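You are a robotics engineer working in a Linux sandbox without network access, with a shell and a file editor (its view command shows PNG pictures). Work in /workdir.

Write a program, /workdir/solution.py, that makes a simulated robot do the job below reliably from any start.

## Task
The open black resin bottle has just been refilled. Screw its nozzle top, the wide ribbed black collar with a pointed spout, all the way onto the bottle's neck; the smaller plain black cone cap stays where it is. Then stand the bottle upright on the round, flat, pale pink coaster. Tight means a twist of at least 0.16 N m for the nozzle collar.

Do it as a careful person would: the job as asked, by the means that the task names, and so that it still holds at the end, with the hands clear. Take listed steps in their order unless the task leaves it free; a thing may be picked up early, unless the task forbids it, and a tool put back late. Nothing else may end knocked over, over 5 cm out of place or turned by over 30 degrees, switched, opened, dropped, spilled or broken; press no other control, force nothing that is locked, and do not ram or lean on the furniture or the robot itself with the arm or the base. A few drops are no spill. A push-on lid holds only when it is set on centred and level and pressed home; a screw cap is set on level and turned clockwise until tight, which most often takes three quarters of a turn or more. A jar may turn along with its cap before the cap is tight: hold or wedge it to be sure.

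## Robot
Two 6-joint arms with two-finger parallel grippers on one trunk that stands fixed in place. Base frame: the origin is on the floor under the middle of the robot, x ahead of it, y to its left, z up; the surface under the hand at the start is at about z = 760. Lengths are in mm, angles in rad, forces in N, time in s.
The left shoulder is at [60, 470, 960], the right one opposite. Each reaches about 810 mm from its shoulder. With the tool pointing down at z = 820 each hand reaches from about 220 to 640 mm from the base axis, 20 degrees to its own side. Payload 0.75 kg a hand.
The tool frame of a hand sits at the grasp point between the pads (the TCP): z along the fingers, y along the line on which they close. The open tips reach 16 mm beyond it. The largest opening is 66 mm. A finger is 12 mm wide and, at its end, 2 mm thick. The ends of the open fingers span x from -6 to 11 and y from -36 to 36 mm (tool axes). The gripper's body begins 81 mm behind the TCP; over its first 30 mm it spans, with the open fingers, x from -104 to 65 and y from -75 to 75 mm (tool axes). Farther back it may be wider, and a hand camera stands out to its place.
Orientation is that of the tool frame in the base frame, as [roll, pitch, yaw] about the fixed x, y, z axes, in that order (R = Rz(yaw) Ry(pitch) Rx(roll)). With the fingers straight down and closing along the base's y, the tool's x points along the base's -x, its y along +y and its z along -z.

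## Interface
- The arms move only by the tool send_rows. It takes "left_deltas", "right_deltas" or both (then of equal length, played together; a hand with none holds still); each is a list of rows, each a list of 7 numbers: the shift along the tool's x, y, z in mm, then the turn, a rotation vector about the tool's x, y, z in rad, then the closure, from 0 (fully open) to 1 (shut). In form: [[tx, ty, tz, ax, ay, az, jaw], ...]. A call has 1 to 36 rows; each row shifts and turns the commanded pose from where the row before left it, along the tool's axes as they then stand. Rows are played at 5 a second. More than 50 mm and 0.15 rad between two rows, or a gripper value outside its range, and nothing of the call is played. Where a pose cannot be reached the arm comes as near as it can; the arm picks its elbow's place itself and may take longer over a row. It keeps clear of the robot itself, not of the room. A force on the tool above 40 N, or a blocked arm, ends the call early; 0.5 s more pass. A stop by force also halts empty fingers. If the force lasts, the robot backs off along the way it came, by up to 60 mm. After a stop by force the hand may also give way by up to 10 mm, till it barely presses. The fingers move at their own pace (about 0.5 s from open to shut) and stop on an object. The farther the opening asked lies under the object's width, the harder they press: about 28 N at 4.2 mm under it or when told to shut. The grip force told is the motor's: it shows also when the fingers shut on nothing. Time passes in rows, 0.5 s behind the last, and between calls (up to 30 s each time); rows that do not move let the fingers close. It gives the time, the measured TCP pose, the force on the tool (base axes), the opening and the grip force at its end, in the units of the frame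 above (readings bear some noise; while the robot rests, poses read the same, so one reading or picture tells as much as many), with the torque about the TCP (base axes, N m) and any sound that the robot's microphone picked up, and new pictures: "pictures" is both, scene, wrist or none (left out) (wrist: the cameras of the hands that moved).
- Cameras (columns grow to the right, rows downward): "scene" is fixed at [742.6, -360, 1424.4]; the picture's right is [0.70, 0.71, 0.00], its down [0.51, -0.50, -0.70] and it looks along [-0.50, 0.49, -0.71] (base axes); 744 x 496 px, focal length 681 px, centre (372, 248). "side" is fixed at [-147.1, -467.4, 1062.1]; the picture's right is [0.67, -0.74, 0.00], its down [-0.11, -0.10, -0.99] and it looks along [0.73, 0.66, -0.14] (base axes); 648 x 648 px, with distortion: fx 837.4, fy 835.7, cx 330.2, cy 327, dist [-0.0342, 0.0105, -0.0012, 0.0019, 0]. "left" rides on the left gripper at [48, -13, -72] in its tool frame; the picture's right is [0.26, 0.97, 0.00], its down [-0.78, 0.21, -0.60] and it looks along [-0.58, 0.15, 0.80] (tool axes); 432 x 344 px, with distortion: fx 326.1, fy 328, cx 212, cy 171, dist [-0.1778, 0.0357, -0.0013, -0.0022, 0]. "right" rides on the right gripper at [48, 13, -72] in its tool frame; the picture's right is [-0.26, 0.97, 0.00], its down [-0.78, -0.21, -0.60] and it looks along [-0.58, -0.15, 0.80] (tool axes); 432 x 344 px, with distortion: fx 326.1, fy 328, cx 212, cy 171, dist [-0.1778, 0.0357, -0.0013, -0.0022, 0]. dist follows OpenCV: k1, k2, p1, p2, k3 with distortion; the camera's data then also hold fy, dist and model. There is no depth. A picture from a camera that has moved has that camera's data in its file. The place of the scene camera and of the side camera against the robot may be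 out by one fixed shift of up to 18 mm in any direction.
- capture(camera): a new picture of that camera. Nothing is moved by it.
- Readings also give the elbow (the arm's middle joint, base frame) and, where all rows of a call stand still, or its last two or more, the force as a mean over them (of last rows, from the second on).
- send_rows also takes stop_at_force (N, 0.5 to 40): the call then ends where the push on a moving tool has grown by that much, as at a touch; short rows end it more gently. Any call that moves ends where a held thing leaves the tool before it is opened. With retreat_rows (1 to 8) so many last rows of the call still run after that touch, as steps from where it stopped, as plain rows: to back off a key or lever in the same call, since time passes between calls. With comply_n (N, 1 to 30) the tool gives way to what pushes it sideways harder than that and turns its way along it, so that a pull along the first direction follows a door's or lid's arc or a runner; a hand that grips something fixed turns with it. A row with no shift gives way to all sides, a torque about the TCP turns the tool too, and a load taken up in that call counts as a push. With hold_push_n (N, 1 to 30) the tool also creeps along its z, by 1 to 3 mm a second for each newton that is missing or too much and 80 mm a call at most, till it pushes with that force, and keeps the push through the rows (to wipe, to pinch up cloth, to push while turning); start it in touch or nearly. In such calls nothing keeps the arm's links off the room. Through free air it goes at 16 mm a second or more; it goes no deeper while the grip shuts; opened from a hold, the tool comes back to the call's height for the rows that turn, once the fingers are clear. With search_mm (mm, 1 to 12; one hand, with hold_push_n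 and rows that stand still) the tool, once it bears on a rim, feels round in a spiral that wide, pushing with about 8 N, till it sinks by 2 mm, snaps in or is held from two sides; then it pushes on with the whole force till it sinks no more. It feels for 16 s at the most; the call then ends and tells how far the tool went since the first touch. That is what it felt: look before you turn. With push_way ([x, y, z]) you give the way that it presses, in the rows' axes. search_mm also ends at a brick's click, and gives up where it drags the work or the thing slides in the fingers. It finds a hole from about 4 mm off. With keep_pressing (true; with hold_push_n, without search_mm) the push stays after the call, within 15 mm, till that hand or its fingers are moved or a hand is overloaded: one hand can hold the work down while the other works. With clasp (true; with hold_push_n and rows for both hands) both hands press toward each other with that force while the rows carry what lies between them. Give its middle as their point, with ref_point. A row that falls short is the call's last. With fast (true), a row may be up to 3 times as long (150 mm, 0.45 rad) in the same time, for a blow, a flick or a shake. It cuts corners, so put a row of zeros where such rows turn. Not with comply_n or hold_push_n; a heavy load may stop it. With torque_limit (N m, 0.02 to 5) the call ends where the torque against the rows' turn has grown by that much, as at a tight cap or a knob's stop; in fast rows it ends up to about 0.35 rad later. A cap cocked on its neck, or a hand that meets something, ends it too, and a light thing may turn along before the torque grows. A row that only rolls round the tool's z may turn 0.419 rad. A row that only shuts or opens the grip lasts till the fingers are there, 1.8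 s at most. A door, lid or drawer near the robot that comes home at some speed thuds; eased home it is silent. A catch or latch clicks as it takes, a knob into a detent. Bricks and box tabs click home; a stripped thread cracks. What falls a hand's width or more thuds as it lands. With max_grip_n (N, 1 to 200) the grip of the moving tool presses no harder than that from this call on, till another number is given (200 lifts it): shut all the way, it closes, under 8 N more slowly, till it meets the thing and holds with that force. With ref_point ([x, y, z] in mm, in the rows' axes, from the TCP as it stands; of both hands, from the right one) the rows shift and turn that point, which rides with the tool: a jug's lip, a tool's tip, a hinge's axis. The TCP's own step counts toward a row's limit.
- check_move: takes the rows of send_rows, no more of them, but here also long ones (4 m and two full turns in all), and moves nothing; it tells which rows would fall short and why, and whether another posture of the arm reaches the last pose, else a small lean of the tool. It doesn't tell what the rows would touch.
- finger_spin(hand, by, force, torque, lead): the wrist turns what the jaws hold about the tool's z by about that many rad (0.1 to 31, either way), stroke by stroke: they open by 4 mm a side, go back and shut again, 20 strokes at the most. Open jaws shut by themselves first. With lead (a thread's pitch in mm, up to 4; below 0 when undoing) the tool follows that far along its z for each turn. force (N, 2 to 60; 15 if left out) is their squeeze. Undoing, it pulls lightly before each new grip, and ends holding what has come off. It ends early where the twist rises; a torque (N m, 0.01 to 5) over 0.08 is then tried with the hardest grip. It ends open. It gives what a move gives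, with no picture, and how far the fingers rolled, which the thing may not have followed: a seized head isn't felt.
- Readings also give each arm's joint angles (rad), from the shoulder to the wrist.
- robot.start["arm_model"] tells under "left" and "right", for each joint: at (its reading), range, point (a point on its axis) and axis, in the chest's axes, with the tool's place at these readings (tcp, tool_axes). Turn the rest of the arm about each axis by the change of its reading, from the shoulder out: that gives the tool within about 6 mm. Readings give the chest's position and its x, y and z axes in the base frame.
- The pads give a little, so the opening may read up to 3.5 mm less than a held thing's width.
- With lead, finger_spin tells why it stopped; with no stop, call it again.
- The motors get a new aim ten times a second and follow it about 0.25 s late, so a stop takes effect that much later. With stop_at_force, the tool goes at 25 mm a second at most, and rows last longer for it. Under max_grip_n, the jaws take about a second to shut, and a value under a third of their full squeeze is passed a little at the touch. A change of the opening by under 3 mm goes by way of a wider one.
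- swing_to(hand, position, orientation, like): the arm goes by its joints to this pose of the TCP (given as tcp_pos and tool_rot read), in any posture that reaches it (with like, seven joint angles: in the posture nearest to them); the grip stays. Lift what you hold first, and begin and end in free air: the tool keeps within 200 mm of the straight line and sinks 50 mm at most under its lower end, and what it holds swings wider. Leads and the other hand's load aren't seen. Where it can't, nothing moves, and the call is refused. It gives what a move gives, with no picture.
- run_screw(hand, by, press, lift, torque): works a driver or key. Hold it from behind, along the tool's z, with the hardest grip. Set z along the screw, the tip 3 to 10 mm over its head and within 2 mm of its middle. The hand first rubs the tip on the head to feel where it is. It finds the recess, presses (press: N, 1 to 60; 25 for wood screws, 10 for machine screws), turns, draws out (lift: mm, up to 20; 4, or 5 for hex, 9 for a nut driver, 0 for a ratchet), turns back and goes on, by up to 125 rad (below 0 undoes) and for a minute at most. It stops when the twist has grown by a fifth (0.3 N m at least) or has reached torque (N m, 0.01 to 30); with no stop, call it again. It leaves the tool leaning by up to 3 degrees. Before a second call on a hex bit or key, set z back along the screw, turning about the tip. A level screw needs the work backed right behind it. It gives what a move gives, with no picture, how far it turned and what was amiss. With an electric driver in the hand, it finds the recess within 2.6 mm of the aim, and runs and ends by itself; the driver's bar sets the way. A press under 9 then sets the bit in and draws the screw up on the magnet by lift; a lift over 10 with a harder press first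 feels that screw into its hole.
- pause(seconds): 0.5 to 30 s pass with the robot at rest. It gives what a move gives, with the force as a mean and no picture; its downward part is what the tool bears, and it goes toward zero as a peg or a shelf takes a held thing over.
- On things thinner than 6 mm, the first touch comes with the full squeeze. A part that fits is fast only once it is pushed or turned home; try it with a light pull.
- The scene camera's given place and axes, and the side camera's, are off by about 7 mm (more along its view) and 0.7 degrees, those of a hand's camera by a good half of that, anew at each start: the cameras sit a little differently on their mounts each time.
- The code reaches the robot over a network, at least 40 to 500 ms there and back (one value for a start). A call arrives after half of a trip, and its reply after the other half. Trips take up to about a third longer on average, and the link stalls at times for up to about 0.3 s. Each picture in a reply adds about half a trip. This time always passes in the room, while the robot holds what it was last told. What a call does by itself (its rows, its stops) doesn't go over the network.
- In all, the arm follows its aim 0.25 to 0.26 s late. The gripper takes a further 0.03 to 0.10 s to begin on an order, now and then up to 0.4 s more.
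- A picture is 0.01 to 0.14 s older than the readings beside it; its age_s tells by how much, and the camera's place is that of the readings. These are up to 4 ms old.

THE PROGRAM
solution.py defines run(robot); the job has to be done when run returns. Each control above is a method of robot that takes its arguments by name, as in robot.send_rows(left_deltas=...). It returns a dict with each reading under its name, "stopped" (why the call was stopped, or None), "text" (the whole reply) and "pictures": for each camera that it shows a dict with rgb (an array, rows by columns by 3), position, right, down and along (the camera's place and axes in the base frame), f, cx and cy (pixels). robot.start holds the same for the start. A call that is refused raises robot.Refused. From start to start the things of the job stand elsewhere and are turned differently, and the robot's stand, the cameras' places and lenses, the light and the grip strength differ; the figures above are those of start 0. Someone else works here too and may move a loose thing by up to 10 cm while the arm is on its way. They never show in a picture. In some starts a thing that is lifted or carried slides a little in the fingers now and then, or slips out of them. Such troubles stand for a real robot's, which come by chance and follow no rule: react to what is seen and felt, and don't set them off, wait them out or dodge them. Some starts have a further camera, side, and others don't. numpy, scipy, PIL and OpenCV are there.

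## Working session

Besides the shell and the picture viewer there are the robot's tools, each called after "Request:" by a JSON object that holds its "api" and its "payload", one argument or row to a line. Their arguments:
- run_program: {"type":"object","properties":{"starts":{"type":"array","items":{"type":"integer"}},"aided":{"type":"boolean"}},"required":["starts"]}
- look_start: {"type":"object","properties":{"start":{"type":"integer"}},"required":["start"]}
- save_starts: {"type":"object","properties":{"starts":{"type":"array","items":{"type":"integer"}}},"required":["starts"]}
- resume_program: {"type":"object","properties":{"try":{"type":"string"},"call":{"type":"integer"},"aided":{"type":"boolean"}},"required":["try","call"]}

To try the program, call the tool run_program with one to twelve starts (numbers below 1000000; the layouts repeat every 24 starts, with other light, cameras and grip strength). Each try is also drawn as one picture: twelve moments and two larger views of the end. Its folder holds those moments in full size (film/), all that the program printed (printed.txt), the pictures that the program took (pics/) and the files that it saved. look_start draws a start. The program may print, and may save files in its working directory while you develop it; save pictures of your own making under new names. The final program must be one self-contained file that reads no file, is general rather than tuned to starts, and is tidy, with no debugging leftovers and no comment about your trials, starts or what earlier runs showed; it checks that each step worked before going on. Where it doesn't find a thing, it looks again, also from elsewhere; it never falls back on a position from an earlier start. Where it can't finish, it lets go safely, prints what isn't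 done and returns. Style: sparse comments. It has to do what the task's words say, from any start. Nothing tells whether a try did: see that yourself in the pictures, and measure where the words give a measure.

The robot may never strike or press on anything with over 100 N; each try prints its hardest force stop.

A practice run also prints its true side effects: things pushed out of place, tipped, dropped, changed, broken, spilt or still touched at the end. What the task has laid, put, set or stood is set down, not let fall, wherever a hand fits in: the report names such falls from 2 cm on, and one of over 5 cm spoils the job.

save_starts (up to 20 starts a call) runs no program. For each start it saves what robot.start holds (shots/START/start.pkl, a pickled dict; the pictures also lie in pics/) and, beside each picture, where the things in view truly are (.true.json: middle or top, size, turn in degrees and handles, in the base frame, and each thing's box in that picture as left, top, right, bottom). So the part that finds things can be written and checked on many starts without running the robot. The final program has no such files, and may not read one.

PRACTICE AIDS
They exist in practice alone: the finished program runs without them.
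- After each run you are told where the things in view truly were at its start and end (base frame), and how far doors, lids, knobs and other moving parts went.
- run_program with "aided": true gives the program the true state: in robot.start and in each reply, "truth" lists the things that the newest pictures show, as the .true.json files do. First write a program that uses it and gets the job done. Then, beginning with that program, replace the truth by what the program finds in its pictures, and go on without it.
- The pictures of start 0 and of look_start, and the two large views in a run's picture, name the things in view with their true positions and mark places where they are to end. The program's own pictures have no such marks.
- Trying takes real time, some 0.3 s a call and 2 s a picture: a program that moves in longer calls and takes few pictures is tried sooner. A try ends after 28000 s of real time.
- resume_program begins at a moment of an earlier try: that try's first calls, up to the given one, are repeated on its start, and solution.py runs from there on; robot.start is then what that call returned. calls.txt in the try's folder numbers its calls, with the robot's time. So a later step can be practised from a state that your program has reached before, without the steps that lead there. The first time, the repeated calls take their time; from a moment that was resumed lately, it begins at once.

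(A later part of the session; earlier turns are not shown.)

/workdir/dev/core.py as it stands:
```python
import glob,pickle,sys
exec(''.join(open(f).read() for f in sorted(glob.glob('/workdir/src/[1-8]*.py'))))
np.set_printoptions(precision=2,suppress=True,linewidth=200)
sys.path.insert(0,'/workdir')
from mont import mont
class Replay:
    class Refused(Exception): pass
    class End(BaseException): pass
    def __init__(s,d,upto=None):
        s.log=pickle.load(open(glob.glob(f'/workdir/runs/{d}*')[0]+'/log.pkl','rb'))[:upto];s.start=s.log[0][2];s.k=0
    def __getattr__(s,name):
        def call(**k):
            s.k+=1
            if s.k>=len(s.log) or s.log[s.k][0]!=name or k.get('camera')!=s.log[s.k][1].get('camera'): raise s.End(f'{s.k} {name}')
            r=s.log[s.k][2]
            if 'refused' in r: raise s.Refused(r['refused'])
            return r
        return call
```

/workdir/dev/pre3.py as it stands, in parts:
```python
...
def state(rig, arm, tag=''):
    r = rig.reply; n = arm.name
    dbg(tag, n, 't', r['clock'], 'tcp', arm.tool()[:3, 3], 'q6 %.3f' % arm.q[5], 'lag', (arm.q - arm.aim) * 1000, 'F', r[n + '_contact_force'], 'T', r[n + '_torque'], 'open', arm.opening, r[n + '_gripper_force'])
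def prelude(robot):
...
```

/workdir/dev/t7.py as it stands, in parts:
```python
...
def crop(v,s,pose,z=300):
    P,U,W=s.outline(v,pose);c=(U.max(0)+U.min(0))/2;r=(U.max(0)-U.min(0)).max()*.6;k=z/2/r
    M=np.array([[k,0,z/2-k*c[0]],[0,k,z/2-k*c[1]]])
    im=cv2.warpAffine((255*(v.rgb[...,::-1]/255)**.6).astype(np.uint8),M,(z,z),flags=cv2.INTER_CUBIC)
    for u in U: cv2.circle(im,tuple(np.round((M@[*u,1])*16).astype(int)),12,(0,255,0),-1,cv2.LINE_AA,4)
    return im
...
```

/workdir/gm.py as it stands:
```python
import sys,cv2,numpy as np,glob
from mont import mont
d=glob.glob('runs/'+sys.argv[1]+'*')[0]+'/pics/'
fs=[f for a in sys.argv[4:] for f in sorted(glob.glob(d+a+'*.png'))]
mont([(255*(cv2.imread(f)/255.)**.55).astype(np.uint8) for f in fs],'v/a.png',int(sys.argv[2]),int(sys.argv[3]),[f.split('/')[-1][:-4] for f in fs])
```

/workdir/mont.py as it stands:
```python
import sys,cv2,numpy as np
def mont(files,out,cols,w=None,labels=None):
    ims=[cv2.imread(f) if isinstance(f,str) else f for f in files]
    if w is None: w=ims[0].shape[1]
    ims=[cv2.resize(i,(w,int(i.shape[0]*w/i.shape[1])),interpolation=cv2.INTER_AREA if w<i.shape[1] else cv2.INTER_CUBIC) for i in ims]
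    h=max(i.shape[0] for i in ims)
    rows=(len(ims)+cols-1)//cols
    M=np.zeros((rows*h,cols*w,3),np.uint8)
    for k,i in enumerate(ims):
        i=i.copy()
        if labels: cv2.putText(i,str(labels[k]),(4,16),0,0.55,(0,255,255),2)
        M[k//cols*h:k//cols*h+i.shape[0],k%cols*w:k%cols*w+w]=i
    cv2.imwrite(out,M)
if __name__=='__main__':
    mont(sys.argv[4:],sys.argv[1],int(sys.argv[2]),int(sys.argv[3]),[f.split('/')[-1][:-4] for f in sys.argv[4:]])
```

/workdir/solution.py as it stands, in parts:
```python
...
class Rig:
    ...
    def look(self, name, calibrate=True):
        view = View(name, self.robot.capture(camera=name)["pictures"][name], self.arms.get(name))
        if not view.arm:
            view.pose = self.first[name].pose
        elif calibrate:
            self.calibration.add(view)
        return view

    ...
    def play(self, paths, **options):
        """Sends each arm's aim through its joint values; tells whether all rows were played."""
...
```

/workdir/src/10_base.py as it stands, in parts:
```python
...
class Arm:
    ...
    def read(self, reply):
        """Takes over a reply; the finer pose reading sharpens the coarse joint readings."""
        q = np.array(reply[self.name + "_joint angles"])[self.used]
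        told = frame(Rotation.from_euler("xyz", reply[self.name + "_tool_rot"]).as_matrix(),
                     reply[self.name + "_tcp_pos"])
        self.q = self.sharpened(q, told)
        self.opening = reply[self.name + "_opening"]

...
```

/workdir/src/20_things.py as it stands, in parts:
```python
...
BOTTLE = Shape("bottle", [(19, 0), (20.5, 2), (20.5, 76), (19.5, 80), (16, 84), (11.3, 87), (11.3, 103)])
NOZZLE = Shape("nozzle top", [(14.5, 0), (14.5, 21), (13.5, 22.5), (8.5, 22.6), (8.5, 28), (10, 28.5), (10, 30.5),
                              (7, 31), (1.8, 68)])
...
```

View /workdir/v/a.png

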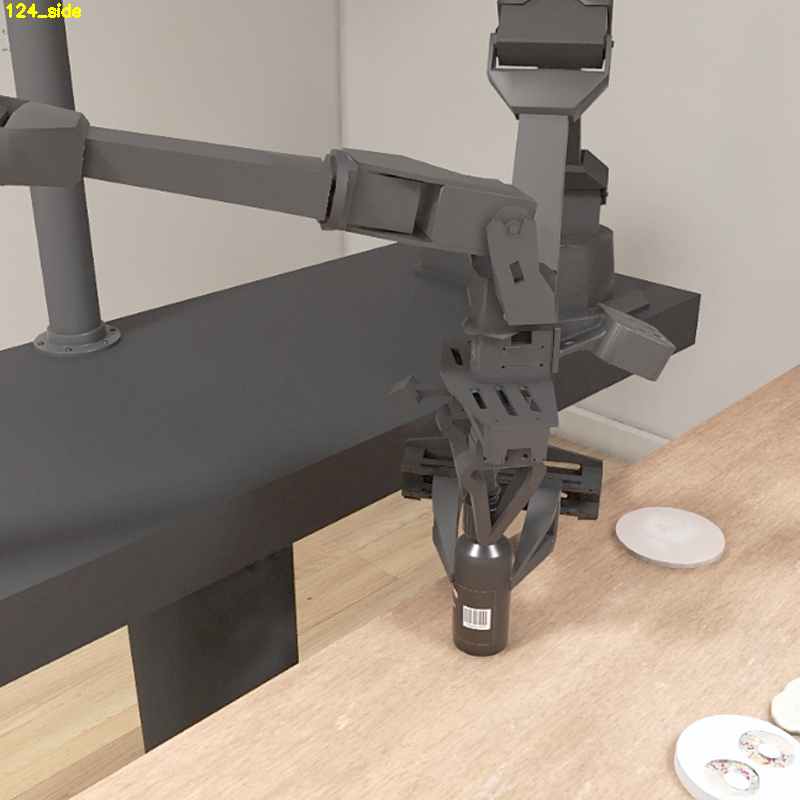

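Request:
{"api": "resume_program", "payload": {
  "try": "008_start4",
  "call": 104,
  "aided": true
}}

```text
start 4: the program ran to its end; ended at 273 s after 31 calls; force stops 0; side effects: resin bottle is still touched; resin bottle/cap is still touched; picture: runs/009_start4/film.png
truly, at the start (base frame, mm): resin bottle middle [360.0, -12.0, 811.0], turned 115.0 degrees; resin coaster middle [384.0, 203.0, 763.0], turned -111.0 degrees; nozzle collar middle [450.0, -170.0, 794.0], turned -90.0 degrees; flower earring middle [560.0, -18.0, 769.0], turned -90.0 degrees; round silicone mould middle [558.0, 0.0, 765.0], turned -90.0 degrees; flower earring middle [563.0, 18.0, 769.0], turned -90.0 degrees; agate palette middle [565.0, 82.0, 763.0], turned -90.0 degrees; pointed cap middle [620.0, -165.0, 784.0], turned -90.0 degrees; tweezers middle [620.0, 222.0, 764.0], turned 7.0 degrees; tweezer leaf middle [611.0, 226.0, 764.0], turned to -0.0 degrees (shut 0.0, open 5.0); finished ring middle [615.0, -257.0, 765.0], turned -70.0 degrees; trinket dish middle [615.0, -275.0, 767.0], turned -90.0 degrees; flower dish middle [605.0, 295.0, 767.0], turned -90.0 degrees; finished ring middle [615.0, -292.0, 765.0], turned -10.0 degrees
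truly, at the end (base frame, mm): resin bottle middle [358.0, -12.0, 812.0], turned 111.0 degrees; resin coaster middle [384.0, 203.0, 763.0], turned -111.0 degrees; nozzle collar middle [359.0, -13.0, 884.0], turned 32.0 degrees; flower earring middle [560.0, -18.0, 769.0], turned -90.0 degrees; round silicone mould middle [558.0, 0.0, 765.0], turned -90.0 degrees; flower earring middle [563.0, 18.0, 769.0], turned -90.0 degrees; agate palette middle [565.0, 82.0, 763.0], turned -90.0 degrees; pointed cap middle [620.0, -165.0, 784.0], turned -90.0 degrees; finished ring middle [615.0, -257.0, 765.0], turned -70.0 degrees; trinket dish middle [615.0, -275.0, 767.0], turned -90.0 degrees; finished ring middle [615.0, -292.0, 765.0], turned -10.0 degrees; mixing cup middle [720.0, -235.0, 780.0], turned -90.0 degrees
truly, parts that move: tweezer leaf turns from 0 (shut) to 5 (open) degrees: -0 at the start, -0 to -0 on the way, -0 at the end
1.4 tcp [359.65 -12.28 870.73] q6 -2.509 lag [  0.25   0.53  -0.89  -0.07   1.25 -13.03] F [3.7, 4.4, 1.4] T [-0.19, 0.1, 0.05] open 28.0 18.4
  #126 TRUE resin bottle [358.0, -12.0, 812.0] 111.0 0 [760.0, 863.0]
  #126 TRUE nozzle collar [359.0, -13.0, 885.0] 39.0 0 [851.0, 919.0]
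#126 creep right t 262.7 tcp [359.55 -12.19 870.63] q6 -2.492 lag [  0.59   0.71  -0.9   -0.31   1.06 -10.5 ] F [2.8, 5.9, 1.4] T [-0.18, 0.12, 0.07] open 28.0 17.1
  #127 TRUE nozzle collar [359.0, -12.0, 885.0] 38.0 0 [851.0, 919.0]
#127 creep right t 263.9 tcp [359.53 -12.2  870.63] q6 -2.480 lag [  0.53   0.84  -1.1   -0.14   1.39 -13.58] F [-7.4, -10.4, -1.5] T [0.25, -0.09, 0.08] open 28.0 17.7
  #128 TRUE nozzle collar [359.0, -12.0, 885.0] 37.0 0 [851.0, 919.0]
#128 creep right t 265.2 tcp [359.47 -12.18 870.64] q6 -2.460 lag [ 0.84  0.57 -0.63 -0.68  0.96 -8.39] F [3.2, 5.3, 1.4] T [-0.16, 0.11, 0.06] open 28.0 17.6
  #129 TRUE nozzle collar [359.0, -12.0, 885.0] 37.0 0 [850.0, 919.0]
#129 creep right t 266.4 tcp [359.47 -12.12 870.56] q6 -2.450 lag [  0.48   0.49  -0.23   0.47   0.26 -13.44] F [2.8, 6.6, 0.2] T [-0.17, 0.07, 0.07] open 28.0 17.4
  #130 TRUE nozzle collar [359.0, -12.0, 885.0] 36.0 0 [851.0, 919.0]
#130 creep right t 267.7 tcp [359.47 -12.13 870.65] q6 -2.436 lag [  0.42   0.98  -1.45   0.65   1.66 -14.56] F [-8.7, -14.1, -3.2] T [0.42, -0.2, 0.07] open 28.0 17.4
  #131 TRUE nozzle collar [359.0, -12.0, 885.0] 35.0 0 [851.0, 919.0]
#131 creep right t 268.9 tcp [359.4  -12.09 870.66] q6 -2.417 lag [  0.81   0.7   -0.95  -0.05   1.19 -11.08] F [2.8, 5.1, 1.3] T [-0.14, 0.1, 0.09] open 28.0 17.6
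  #132 TRUE nozzle collar [359.0, -12.0, 885.0] 34.0 0 [850.0, 919.0]
#132 creep right t 270.2 tcp [359.28 -12.12 870.57] q6 -2.402 lag [  0.88   0.66  -0.59   0.18   1.2  -11.06] F [4.6, 6.5, 1.1] T [-0.26, 0.16, 0.08] open 28.0 17.6
  #133 TRUE nozzle collar [359.0, -13.0, 884.0] 33.0 0 [850.0, 919.0]
#133 creep right t 271.4 tcp [359.28 -12.15 870.45] q6 -2.389 lag [  0.76   0.69  -0.22   0.45   0.83 -12.39] F [3.7, 5.0, 2.1] T [-0.12, 0.16, 0.04] open 28.0 16.9
  #134 TRUE nozzle collar [359.0, -13.0, 884.0] 32.0 0 [850.0, 919.0]
#134 creep right t 272.7 tcp [359.3  -12.13 870.46] q6 -2.370 lag [ 0.98  0.52  0.06 -0.25  0.4  -9.26] F [3.5, 5.2, 1.6] T [-0.13, 0.16, 0.04] open 28.0 17.4
#134  left t 272.7 tcp [357.62  -6.99 824.13] q6 0.007 lag [ 1.05  6.33  4.45  2.67 -8.24 18.68] F [-1.7, 0.7, 0.9] T [-0.09, 0.0, 0.07] open 38.8 21.3
calls 135 real 110 cpu 37
```

```bash
cd /workdir && sed -n '/@@@@@/,/#125 /p' runs/009_start4/printed.txt | cut -c1-200
```

```text
@@@@@
  #105 TRUE resin bottle [359.0, -12.0, 812.0] 113.0 0 [760.0, 863.0]
  #105 TRUE nozzle collar [359.0, -13.0, 887.0] -75.0 0 [853.0, 921.0]
   settle right [ 1.22  4.56 15.8   1.37 -0.81  0.31] [ -0.07 -10.15 -12.14   0.81   3.55  -6.31]
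   settle right [-0.42 -0.78  2.45  0.24 -0.18  0.27] [ -0.47 -18.15   3.31   0.31  -4.45 -10.47]
   settle right [ 0.09 -0.16  0.44 -0.08  0.09  0.19] [ -0.95 -12.21  -5.57   1.01   2.82 -12.38]
  #109 TRUE resin bottle [359.0, -12.0, 812.0] 113.0 1 [760.0, 863.0]
  #109 TRUE nozzle collar [358.0, -12.0, 887.0] -75.0 1 [853.0, 921.0]
#109 shut right t 232.3 tcp [360.39 -11.37 876.33] q6 -2.798 lag [ -0.35 -12.07  -5.43  -0.21   2.9  -11.32] F [0.9, -1.2, 5.1] T [0.13, -0.04, 0.04] open 27.3 18.0
#109  left t 232.3 tcp [358.33  -7.01 824.54] q6 0.002 lag [ 0.44  5.23  3.25  4.19 -5.24 13.48] F [1.0, 0.2, 0.1] T [-0.01, 0.06, -0.03] open 39.2 21.8
  #110 TRUE nozzle collar [358.0, -12.0, 887.0] -104.0 1 [853.0, 921.0]
#110 turn right t 234.4 tcp [360.49 -11.55 876.04] q6 -2.294 lag [ -0.33 -12.68  -4.32  -1.36   2.46  -7.74] F [4.8, 7.5, 6.9] T [-0.19, 0.23, 0.06] open 27.3 18.2
  #111 TRUE resin bottle [359.0, -12.0, 812.0] 112.0 1 [760.0, 863.0]
  #111 TRUE nozzle collar [359.0, -11.0, 887.0] -132.0 1 [852.0, 921.0]
#111 turn right t 236.4 tcp [360.69 -11.67 875.99] q6 -1.801 lag [ -0.26 -12.55  -5.44  -2.83   4.09 -14.35] F [-6.6, -11.1, 0.7] T [0.34, -0.14, 0.07] open 27.3 18.3
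  #112 TRUE resin bottle [359.0, -12.0, 812.0] 112.0 1 [760.0, 864.0]
  #112 TRUE nozzle collar [359.0, -11.0, 886.0] -161.0 1 [852.0, 921.0]
#112 turn right t 238.5 tcp [360.79 -11.74 875.7 ] q6 -1.299 lag [ -0.44 -11.9   -6.66  -2.84   5.69 -12.11] F [-4.0, -7.2, 2.8] T [0.17, -0.07, 0.04] open 27.3 18.3
  #113 TRUE nozzle collar [359.0, -11.0, 886.0] 170.0 1 [852.0, 920.0]
#113 turn right t 240.5 tcp [360.65 -11.7  875.28] q6 -0.801 lag [  0.11 -11.2   -7.58  -3.5    6.97 -13.98] F [4.6, 6.7, 6.7] T [-0.19, 0.17, 0.03] open 27.3 18.2
  #114 TRUE nozzle collar [359.0, -11.0, 886.0] 142.0 1 [852.0, 920.0]
#114 turn right t 242.8 tcp [360.39 -11.66 874.99] q6 -0.298 lag [  0.86 -11.81  -6.43  -4.07   6.45 -11.05] F [-3.3, -8.2, 2.8] T [0.18, -0.11, 0.08] open 27.3 18.1
  #115 TRUE resin bottle [359.0, -12.0, 812.0] 112.0 1 [760.0, 863.0]
  #115 TRUE nozzle collar [360.0, -11.0, 885.0] 113.0 1 [851.0, 920.0]
#115 turn right t 244.8 tcp [360.15 -11.42 874.59] q6 0.202 lag [  1.21 -10.97  -7.67  -3.09   7.28 -11.33] F [-2.7, -4.0, 3.5] T [0.06, -0.05, 0.04] open 27.3 17.9
  #116 TRUE resin bottle [359.0, -12.0, 812.0] 112.0 0 [760.0, 863.0]
  #116 TRUE nozzle collar [359.0, -12.0, 885.0] 85.0 0 [851.0, 919.0]
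#116 turn right t 246.9 tcp [359.8  -11.35 874.28] q6 0.702 lag [  2.09 -10.56  -8.39  -3.69   8.52 -11.69] F [0.9, 1.6, 4.5] T [-0.23, 0.09, 0.06] open 27.3 18.4
  #117 TRUE nozzle collar [359.0, -12.0, 885.0] 56.0 0 [851.0, 919.0]
#117 turn right t 248.9 tcp [359.44 -11.21 873.98] q6 1.201 lag [  2.4  -10.32  -8.84  -2.48   9.15 -12.35] F [-6.1, -10.6, 2.9] T [0.11, -0.13, 0.05] open 27.3 17.9
#117  left t 248.9 tcp [358.21  -6.92 824.31] q6 0.002 lag [ 0.31  4.96  3.66  3.44 -3.95 14.35] F [0.7, 0.1, 0.8] T [-0.05, 0.0, -0.05] open 38.8 22.0
#118 open right t 250.4 tcp [359.31 -11.31 871.38] q6 1.207 lag [ 1.84 -8.19 -4.01 -0.73  2.78 -6.64] F [2.3, 5.2, 4.2] T [-0.39, 0.22, -0.02] open 38.1 0.0
  #119 TRUE resin bottle [358.0, -12.0, 812.0] 112.0 0 [760.0, 863.0]
  #119 TRUE nozzle collar [358.0, -12.0, 885.0] 56.0 0 [851.0, 919.0]
#119 back right t 254.2 tcp [359.75 -12.86 870.81] q6 -2.782 lag [-1.02 -7.64 -3.07  0.13  6.11  4.99] F [-9.0, -13.5, -0.7] T [0.24, -0.07, 0.01] open 38.1 0.0
  #120 TRUE nozzle collar [359.0, -13.0, 885.0] 56.0 0 [851.0, 919.0]
#120 shut right t 255.9 tcp [359.5  -12.53 870.93] q6 -2.788 lag [-0.63 -8.   -2.83  1.07  5.26 -0.99] F [-5.4, -10.5, -0.4] T [0.4, 0.02, -0.13] open 28.0 17.7
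#120  left t 255.9 tcp [357.9   -7.21 824.15] q6 -0.003 lag [ 0.83  5.86  3.14  2.65 -4.88  8.54] F [-1.2, 0.8, -0.8] T [-0.29, -0.33, 0.02] open 38.8 21.1
  #121 send_rows 257.4 {'stopped': 'stopped in row 5 (right hand): the torque grew by the amount asked; the commanded pose is now the measured one', 'stopped in row 5 (right hand)': 'the torque grew b
  #121 TRUE resin bottle [359.0, -12.0, 812.0] 111.0 0 [760.0, 863.0]
  #121 TRUE nozzle collar [359.0, -13.0, 885.0] 42.0 0 [850.0, 919.0]
#121 turn right t 257.4 tcp [359.79 -12.3  870.76] q6 -2.541 lag [0. 0. 0. 0. 0. 0.] F [-5.6, -8.0, -0.8] T [0.21, -0.04, -0.06] open 28.0 17.7
#121  left t 257.4 tcp [358.1   -7.01 824.13] q6 0.007 lag [ 0.45  5.63  3.38  3.04 -4.51 18.71] F [1.5, -2.6, 0.6] T [0.32, 0.23, -0.05] open 38.8 22.0
  #123 TRUE nozzle collar [359.0, -13.0, 885.0] 42.0 0 [851.0, 919.0]
#123 creep right t 258.9 tcp [359.78 -12.21 870.66] q6 -2.539 lag [  0.12   0.32  -0.26  -0.04  -0.11 -12.7 ] F [2.4, 4.1, -0.3] T [-0.04, 0.0, 0.07] open 28.0 17.6
  #124 TRUE nozzle collar [359.0, -13.0, 885.0] 41.0 0 [851.0, 919.0]
#124 creep right t 260.2 tcp [359.65 -12.26 870.74] q6 -2.523 lag [  0.4    0.38  -0.63  -0.42   0.86 -11.44] F [-8.1, -12.4, -3.8] T [0.4, -0.22, 0.08] open 28.0 17.2
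  #125 TRUE nozzle collar [359.0, -13.0, 885.0] 40.0 0 [851.0, 919.0]
```

```bash
cd /workdir && cat dev/exp5.py > dev/exp6.py && cat >> dev/exp6.py <<'E'
    print('%%%%%')
    hard = 0
    for k in range(45):
        step = 0.04 if R.q[5] - R.aim[5] < -0.02 else 0.15
        ok = rig.play({R: [R.aim + roll * step / 2] + [R.aim + roll * step] * 2}); state(rig, R, 'creep')
        hard += step < 0.1
        if hard > 20: break
    state(rig, L)
    rig.look('left')
E
echo 009_start4 135 > dev/resume.txt; cat src/[123]*.py dev/pre3.py dev/exp6.py src/90_debug.py > solution.py
```

```text
(no output)
```

Request:
{"api": "resume_program", "payload": {
  "try": "009_start4",
  "call": 135,
  "aided": true
}}

```text
start 4: the program ran to its end; ended at 358 s after 46 calls; force stops 0; side effects: resin bottle is still touched; resin bottle/cap is still touched; picture: runs/010_start4/film.png
truly, at the start (base frame, mm): resin bottle middle [360.0, -12.0, 811.0], turned 115.0 degrees; resin coaster middle [384.0, 203.0, 763.0], turned -111.0 degrees; nozzle collar middle [450.0, -170.0, 794.0], turned -90.0 degrees; flower earring middle [560.0, -18.0, 769.0], turned -90.0 degrees; round silicone mould middle [558.0, 0.0, 765.0], turned -90.0 degrees; flower earring middle [563.0, 18.0, 769.0], turned -90.0 degrees; agate palette middle [565.0, 82.0, 763.0], turned -90.0 degrees; pointed cap middle [620.0, -165.0, 784.0], turned -90.0 degrees; tweezers middle [620.0, 222.0, 764.0], turned 7.0 degrees; tweezer leaf middle [611.0, 226.0, 764.0], turned to -0.0 degrees (shut 0.0, open 5.0); finished ring middle [615.0, -257.0, 765.0], turned -70.0 degrees; trinket dish middle [615.0, -275.0, 767.0], turned -90.0 degrees; flower dish middle [605.0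, 295.0, 767.0], turned -90.0 degrees; finished ring middle [615.0, -292.0, 765.0], turned -10.0 degrees
truly, at the end (base frame, mm): resin bottle middle [353.0, -18.0, 813.0], turned 103.0 degrees; resin coaster middle [384.0, 203.0, 763.0], turned -111.0 degrees; nozzle collar middle [355.0, -22.0, 884.0], turned 173.0 degrees; flower earring middle [560.0, -18.0, 769.0], turned -90.0 degrees; round silicone mould middle [558.0, 0.0, 765.0], turned -90.0 degrees; flower earring middle [563.0, 18.0, 769.0], turned -90.0 degrees; agate palette middle [565.0, 82.0, 763.0], turned -90.0 degrees; pointed cap middle [620.0, -165.0, 784.0], turned -90.0 degrees; finished ring middle [615.0, -257.0, 765.0], turned -70.0 degrees; trinket dish middle [615.0, -275.0, 767.0], turned -90.0 degrees; finished ring middle [615.0, -292.0, 765.0], turned -10.0 degrees; mixing cup middle [720.0, -235.0, 780.0], turned -90.0 degrees
truly, parts that move: tweezer leaf turns from 0 (shut) to 5 (open) degrees: -0 at the start, -0 to -0 on the way, -0 at the end
173 creep right t 348.2 tcp [357.63 -11.66 868.82] q6 1.877 lag [  4.13   1.63   3.58   0.37  -2.08 -31.5 ] F [6.0, 9.9, 1.8] T [-0.44, 0.26, 0.45] open 27.3 20.5
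  #174 TRUE resin bottle [358.0, -15.0, 812.0] 106.0 0 [761.0, 864.0]
  #174 TRUE nozzle collar [358.0, -14.0, 883.0] 175.0 0 [849.0, 917.0]
#174 creep right t 349.4 tcp [357.18 -11.42 869.05] q6 1.921 lag [  4.48   1.37   3.3    1.99  -1.41 -27.92] F [-4.0, -5.6, -1.2] T [-0.1, 0.14, 0.38] open 27.3 20.2
  #175 TRUE resin bottle [358.0, -15.0, 813.0] 106.0 0 [761.0, 864.0]
  #175 TRUE nozzle collar [358.0, -15.0, 883.0] 175.0 0 [849.0, 917.0]
#175 creep right t 350.7 tcp [356.97 -10.92 869.39] q6 1.974 lag [  4.37   2.04   0.91   4.55  -0.15 -14.48] F [-4.4, -4.9, -1.7] T [-0.15, 0.11, 0.16] open 27.3 20.0
  #176 TRUE resin bottle [357.0, -15.0, 813.0] 106.0 1 [761.0, 864.0]
  #176 TRUE nozzle collar [357.0, -16.0, 883.0] 175.0 0 [849.0, 917.0]
#176 creep right t 352.1 tcp [356.01  -9.68 869.82] q6 2.121 lag [  6.11   1.75  -0.     7.18  -1.54 -18.21] F [-3.9, -4.5, -3.4] T [0.16, 0.14, 0.29] open 26.2 19.9
  #177 TRUE resin bottle [356.0, -16.0, 813.0] 105.0 1 [761.0, 865.0]
  #177 TRUE nozzle collar [357.0, -17.0, 883.0] 174.0 1 [849.0, 918.0]
#177 creep right t 353.4 tcp [355.4   -8.9  869.91] q6 2.264 lag [  8.25   2.53  -1.79   5.9   -1.27 -25.04] F [-3.8, -3.6, -2.2] T [0.2, 0.14, 0.36] open 25.9 18.7
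  #178 TRUE resin bottle [355.0, -16.0, 813.0] 105.0 1 [761.0, 865.0]
  #178 TRUE nozzle collar [356.0, -18.0, 884.0] 174.0 1 [849.0, 918.0]
#178 creep right t 354.6 tcp [355.28  -8.81 870.  ] q6 2.311 lag [  8.75   2.51  -2.05   5.23  -0.96 -17.58] F [-2.4, -1.8, -1.2] T [0.11, 0.16, 0.22] open 25.5 17.7
  #179 TRUE resin bottle [354.0, -17.0, 813.0] 104.0 3 [761.0, 866.0]
  #179 TRUE nozzle collar [356.0, -20.0, 884.0] 173.0 3 [849.0, 919.0]
#179 creep right t 356.4 tcp [355.79  -8.91 870.19] q6 2.468 lag [  7.91   2.43  -2.56   5.06  -1.3  -11.32] F [-0.3, 2.8, -0.3] T [-0.24, 0.1, 0.11] open 24.1 17.2
  #180 TRUE resin bottle [353.0, -18.0, 813.0] 103.0 4 [760.0, 866.0]
  #180 TRUE nozzle collar [355.0, -22.0, 884.0] 173.0 4 [849.0, 919.0]
#180 creep right t 357.6 tcp [356.11  -8.99 870.4 ] q6 2.616 lag [  7.27   2.34  -3.1    5.22  -1.1  -13.1 ] F [-1.2, 1.0, -1.8] T [-0.15, 0.31, 0.22] open 22.8 18.0
#180  left t 357.6 tcp [351.41 -12.15 825.73] q6 -0.007 lag [ 12.32   6.56   1.33  -7.45 -11.93   4.93] F [-1.0, -3.3, -0.1] T [0.05, -0.15, -0.18] open 38.8 21.3
calls 181 real 113 cpu 33
```

```bash
cd /workdir && sed -n '/%%%%%/,$p' runs/010_start4/printed.txt | sed 's/tcp.*q6/q6/; s/F \[[^]]*\]//' | cut -c1-160 | head -70
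```

```text
%%%%%
  #136 TRUE resin bottle [358.0, -13.0, 812.0] 111.0 0 [760.0, 863.0]
  #136 TRUE nozzle collar [359.0, -13.0, 884.0] 24.0 0 [850.0, 918.0]
#136 creep right t 300.6 q6 -2.222 lag [  0.63  -1.22   3.36  -0.45  -2.13 -10.95]  T [-0.36, 0.29, 0.06] open 28.0 17.2
  #137 TRUE nozzle collar [358.0, -13.0, 884.0] 15.0 0 [850.0, 918.0]
#137 creep right t 301.9 q6 -2.070 lag [ 0.42 -1.3   4.07  0.38 -3.32 -9.18]  T [0.4, -0.18, 0.08] open 28.0 17.5
  #138 TRUE nozzle collar [358.0, -13.0, 884.0] 6.0 0 [850.0, 918.0]
#138 creep right t 303.1 q6 -1.924 lag [  0.87  -1.12   3.53  -0.27  -1.67 -12.54]  T [0.41, -0.24, 0.08] open 28.0 17.5
  #139 TRUE resin bottle [358.0, -13.0, 812.0] 111.0 0 [761.0, 864.0]
  #139 TRUE nozzle collar [358.0, -13.0, 885.0] -2.0 0 [850.0, 919.0]
#139 creep right t 304.4 q6 -1.774 lag [  0.31  -0.93   2.05   0.88  -0.25 -12.44]  T [0.06, 0.0, 0.07] open 28.0 17.6
  #140 TRUE resin bottle [358.0, -13.0, 812.0] 111.0 0 [760.0, 863.0]
  #140 TRUE nozzle collar [358.0, -13.0, 884.0] -11.0 0 [850.0, 918.0]
#140 creep right t 305.6 q6 -1.623 lag [  0.46  -0.73   3.43   0.94  -2.6  -11.52]  T [-0.38, 0.16, 0.07] open 28.0 17.4
  #141 TRUE resin bottle [358.0, -13.0, 812.0] 111.0 0 [761.0, 864.0]
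  #141 TRUE nozzle collar [358.0, -13.0, 885.0] -19.0 0 [851.0, 919.0]
#141 creep right t 306.8 q6 -1.473 lag [  0.78   0.07  -0.41  -0.14   2.63 -12.08]  T [0.43, -0.3, 0.1] open 28.0 17.4
  #142 TRUE resin bottle [358.0, -13.0, 813.0] 111.0 0 [761.0, 864.0]
  #142 TRUE nozzle collar [358.0, -13.0, 885.0] -28.0 0 [851.0, 919.0]
#142 creep right t 308.2 q6 -1.320 lag [ 0.96  0.46 -0.78 -0.73  2.48 -8.77]  T [-0.33, 0.28, 0.07] open 28.0 17.5
  #143 TRUE resin bottle [358.0, -13.0, 812.0] 111.0 0 [760.0, 864.0]
  #143 TRUE nozzle collar [358.0, -13.0, 884.0] -37.0 0 [850.0, 918.0]
#143 creep right t 309.6 q6 -1.172 lag [  0.43   0.14   1.83   1.12  -0.56 -11.11]  T [0.17, -0.07, 0.05] open 28.0 17.4
  #144 TRUE resin bottle [358.0, -13.0, 812.0] 111.0 0 [760.0, 863.0]
  #144 TRUE nozzle collar [358.0, -13.0, 884.0] -45.0 0 [850.0, 918.0]
#144 creep right t 310.8 q6 -1.022 lag [  0.57  -0.23   3.17   1.31  -1.82 -10.71]  T [0.16, -0.06, 0.07] open 28.0 17.5
  #145 TRUE resin bottle [358.0, -13.0, 812.0] 111.0 0 [760.0, 864.0]
  #145 TRUE nozzle collar [358.0, -13.0, 884.0] -54.0 0 [850.0, 918.0]
#145 creep right t 312.0 q6 -0.870 lag [ 0.91  0.3   2.22  0.39 -0.83 -8.44]  T [0.1, 0.01, 0.07] open 28.0 17.6
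  #146 TRUE nozzle collar [358.0, -13.0, 884.0] -62.0 0 [850.0, 918.0]
#146 creep right t 313.3 q6 -0.720 lag [ 0.57 -0.1   3.19  1.09 -1.93 -9.27]  T [0.36, -0.2, 0.08] open 28.0 17.5
  #147 TRUE resin bottle [358.0, -13.0, 812.0] 111.0 0 [760.0, 863.0]
  #147 TRUE nozzle collar [358.0, -13.0, 883.0] -71.0 0 [849.0, 917.0]
#147 creep right t 314.6 q6 -0.572 lag [  0.88   0.08   5.29   1.43  -4.23 -10.85]  T [-0.06, -0.03, 0.1] open 28.0 17.5
  #148 TRUE nozzle collar [358.0, -13.0, 883.0] -80.0 0 [849.0, 917.0]
#148 creep right t 315.8 q6 -0.422 lag [  0.75   0.28   4.52   1.64  -3.02 -11.04]  T [0.49, -0.32, 0.1] open 28.0 17.2
  #149 TRUE resin bottle [357.0, -14.0, 812.0] 111.0 0 [760.0, 864.0]
  #149 TRUE nozzle collar [358.0, -13.0, 883.0] -88.0 0 [849.0, 918.0]
#149 creep right t 317.1 q6 -0.272 lag [  0.71   0.24   4.28   2.01  -1.92 -11.16]  T [0.5, -0.37, 0.08] open 28.0 17.9
  #150 TRUE resin bottle [357.0, -13.0, 812.0] 111.0 0 [760.0, 863.0]
  #150 TRUE nozzle collar [358.0, -13.0, 883.0] -97.0 0 [849.0, 917.0]
#150 creep right t 318.3 q6 -0.122 lag [  0.8    0.32   5.85   1.36  -4.34 -10.88]  T [0.38, -0.19, 0.08] open 28.0 17.2
  #151 TRUE resin bottle [357.0, -14.0, 813.0] 111.0 0 [761.0, 864.0]
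  #151 TRUE nozzle collar [358.0, -13.0, 884.0] -105.0 0 [850.0, 918.0]
#151 creep right t 319.5 q6 0.029 lag [  0.01   0.4    1.63   1.58   1.75 -10.07]  T [0.43, -0.3, 0.08] open 28.0 17.5
  #152 TRUE nozzle collar [358.0, -13.0, 884.0] -114.0 1 [850.0, 918.0]
#152 creep right t 320.9 q6 0.174 lag [ -0.23   0.79   1.26   1.6    1.28 -14.75]  T [0.16, -0.13, 0.05] open 28.0 17.6
  #153 TRUE resin bottle [358.0, -14.0, 813.0] 111.0 0 [761.0, 865.0]
  #153 TRUE nozzle collar [358.0, -13.0, 884.0] -123.0 1 [850.0, 918.0]
#153 creep right t 322.1 q6 0.327 lag [ -0.29   0.79   1.65   1.31   0.51 -12.02]  T [-0.3, 0.25, 0.07] open 28.0 16.7
  #154 TRUE resin bottle [358.0, -14.0, 813.0] 111.0 1 [761.0, 865.0]
  #154 TRUE nozzle collar [358.0, -13.0, 884.0] -131.0 1 [850.0, 918.0]
#154 creep right t 323.4 q6 0.479 lag [ -0.5    0.87   1.5    1.52   0.37 -10.09]  T [0.5, -0.27, 0.05] open 28.0 17.2
  #155 TRUE nozzle collar [358.0, -13.0, 884.0] -140.0 1 [850.0, 918.0]
#155 creep right t 324.6 q6 0.630 lag [-0.5   1.06  1.17  1.07  0.53 -8.7 ]  T [0.47, -0.24, 0.06] open 28.0 17.5
  #156 TRUE nozzle collar [358.0, -13.0, 884.0] -148.0 1 [850.0, 918.0]
#156 creep right t 326.0 q6 0.776 lag [ -0.47   1.07   0.82   0.93   0.29 -12.35]  T [-0.13, 0.09, 0.09] open 28.0 17.5
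  #157 TRUE nozzle collar [358.0, -13.0, 884.0] -157.0 1 [849.0, 918.0]
#157 creep right t 327.2 q6 0.923 lag [ -1.15   1.51   0.27   2.31  -0.1  -16.25]  T [-0.36, 0.26, 0.13] open 28.0 17.2
  #158 TRUE nozzle collar [358.0, -13.0, 884.0] -165.0 1 [849.0, 918.0]
#158 creep right t 328.5 q6 1.070 lag [ -0.74   1.61   0.43   1.17  -0.49 -19.31]  T [-0.31, 0.24, 0.23] open 28.0 17.8
  #159 TRUE resin bottle [358.0, -14.0, 813.0] 110.0 1 [761.0, 865.0]
  #159 TRUE nozzle collar [358.0, -13.0, 883.0] -170.0 1 [849.0, 918.0]
#159 creep right t 329.8 q6 1.215 lag [ -0.52   1.35   0.92   1.13  -0.26 -24.1 ]  T [-0.35, 0.31, 0.24] open 28.0 16.8
  #160 TRUE nozzle collar [358.0, -13.0, 884.0] -170.0 1 [849.0, 918.0]
#160 creep right t 331.5 q6 1.259 lag [  0.25   2.54  -1.58   1.25   4.13 -19.38]  T [0.43, -0.2, 0.28] open 27.6 19.9
  #161 TRUE resin bottle [358.0, -14.0, 813.0] 110.0 0 [761.0, 865.0]
  #161 TRUE nozzle collar [358.0, -13.0, 883.0] -171.0 1 [849.0, 918.0]
#161 creep right t 333.2 q6 1.405 lag [  0.94   1.98  -0.57   1.37   2.22 -23.84]  T [0.47, -0.24, 0.27] open 26.9 19.7
  #162 TRUE resin bottle [358.0, -13.0, 813.0] 110.0 0 [761.0, 864.0]
```

```bash
cd /workdir && python3 - <<'E'
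import pickle
L=pickle.load(open('runs/010_start4/log.pkl','rb'))
for i,(n,k,r) in enumerate(L):
    if i>=154 and 'clock' in r:
        t={x['name']:x for x in r['truth']}
        print(i,r['right_joint angles'][6],r['right_torque'][2],r['left_torque'][2],r['right_opening'],r['right_gripper_force'],(t['resin bottle']['yaw']-t['nozzle collar']['yaw'])%360,t['resin bottle']['yaw'],t['nozzle collar']['centre'][2]-t['resin bottle']['centre'][2])
E
python3 gm.py 010 3 600 '*left'; ls runs/010_start4/pics
```

```text
154 0.478 0.05 -0.02 28.0 17.2 242.0 111.0 71.0
155 0.63 0.06 -0.05 28.0 17.5 251.0 111.0 71.0
156 0.777 0.09 -0.08 28.0 17.5 259.0 111.0 71.0
157 0.923 0.13 -0.18 28.0 17.2 268.0 111.0 71.0
158 1.07 0.23 -0.15 28.0 17.8 276.0 111.0 71.0
159 1.215 0.24 -0.23 28.0 16.8 280.0 110.0 70.0
160 1.26 0.28 -0.15 27.6 19.9 280.0 110.0 71.0
161 1.405 0.27 -0.18 26.9 19.7 281.0 110.0 70.0
162 1.44 0.31 -0.21 26.9 19.5 282.0 110.0 70.0
163 1.484 0.29 -0.24 26.9 19.1 284.0 110.0 70.0
164 1.52 0.31 -0.26 26.9 19.3 286.0 110.0 70.0
165 1.566 0.31 -0.27 26.9 18.8 287.0 109.0 71.0
166 1.606 0.36 -0.2 26.9 19.0 289.0 109.0 70.0
167 1.637 0.38 -0.31 26.9 19.5 291.0 109.0 71.0
168 1.676 0.36 -0.31 26.9 18.8 291.0 108.0 71.0
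169 1.714 0.45 -0.28 26.9 18.6 290.0 107.0 71.0
170 1.756 0.46 -0.31 26.9 19.2 291.0 107.0 71.0
171 1.796 0.42 -0.35 26.9 19.5 291.0 106.0 71.0
172 1.838 0.43 -0.32 27.3 19.8 291.0 106.0 70.0
173 1.878 0.45 -0.36 27.3 20.5 291.0 106.0 71.0
174 1.92 0.38 -0.35 27.3 20.2 291.0 106.0 71.0
175 1.974 0.16 -0.26 27.3 20.0 291.0 106.0 70.0
176 2.121 0.29 -0.25 26.2 19.9 291.0 106.0 70.0
177 2.264 0.36 -0.19 25.9 18.7 291.0 105.0 70.0
178 2.311 0.22 -0.21 25.5 17.7 291.0 105.0 71.0
179 2.468 0.11 -0.19 24.1 17.2 291.0 104.0 71.0
180 2.616 0.22 -0.18 22.8 18.0 290.0 103.0 71.0
163_left.json
163_left.png
213_left.json
213_left.png
```

View /workdir/v/a.png

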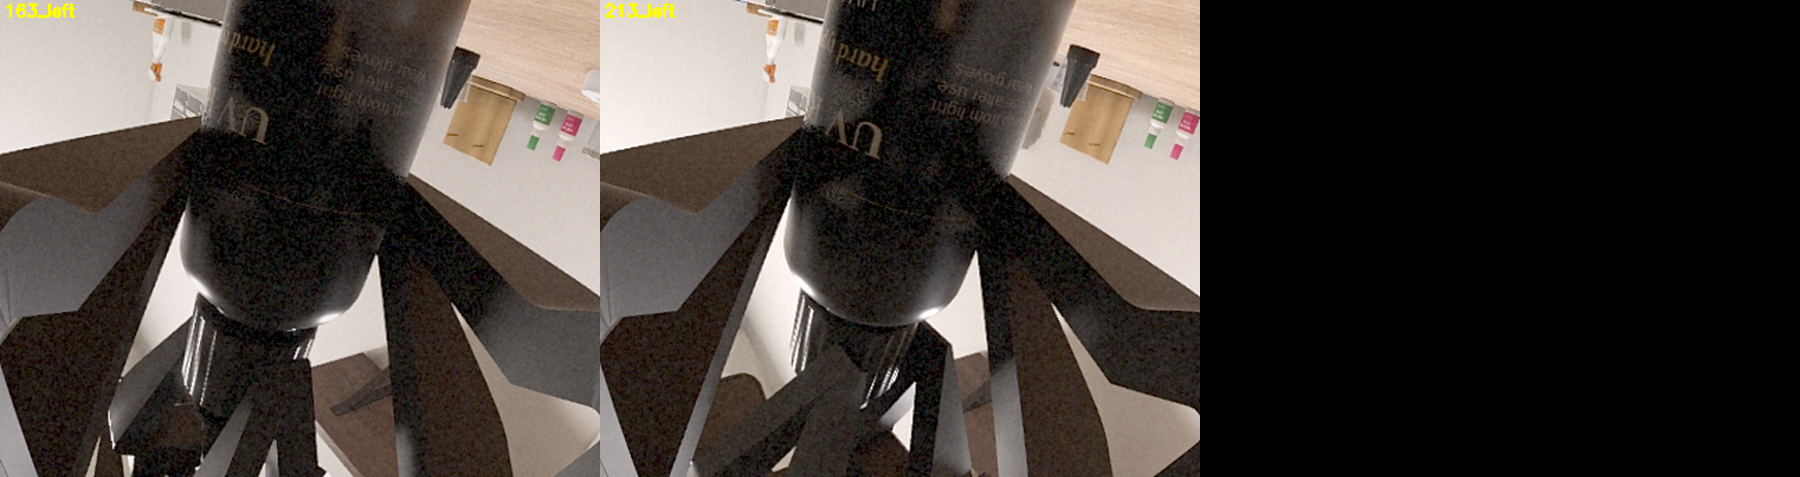

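```bash
cd /workdir/dev && cat > t9.py <<'E'
from core import *
import core,os
from t7 import crop
if not os.path.exists('k7.pkl'):
    core.dbg=lambda *a:None
    exec(open('pre3.py').read(),core.__dict__)
    rig,L,R,looks,top,mouth,P=core.prelude(Replay('007'))
    pickle.dump((rig.keep,rig.calibration.views[:16],{s.name:p for s,p in P.items()}),open('k7.pkl','wb'))
K,V,P=pickle.load(open('k7.pkl','rb'))
ims=[]
n=P['nozzle top'];b=P['bottle']
for tag,i in (('over nozzle',1),('at nozzle',1),('before',3)):
    ims.append(crop(K[tag][i],NOZZLE,n,600))
for tag,i in (('before',0),('held',0),('before',3)):
    ims.append(crop(K[tag][i],BOTTLE,b,600))
mont(ims,'/workdir/v/a.png',3)
E
python3 t9.py | tail -3
```

```text
   settle right [-0.98 -0.35 -1.04 -0.09  0.17 -0.04] [ -3.24   3.35  14.11   0.18 -11.77  -3.34]
   settle right [-1.61 -0.06 -2.46 -0.47  0.32 -0.03] [-1.18 10.31  7.93 -0.34 -3.89 -0.87]
   settle right [-0.17  0.22  0.05 -0.08  0.05  0.08] [-2.02  8.33  6.59 -0.54 -4.71 -3.43]
```

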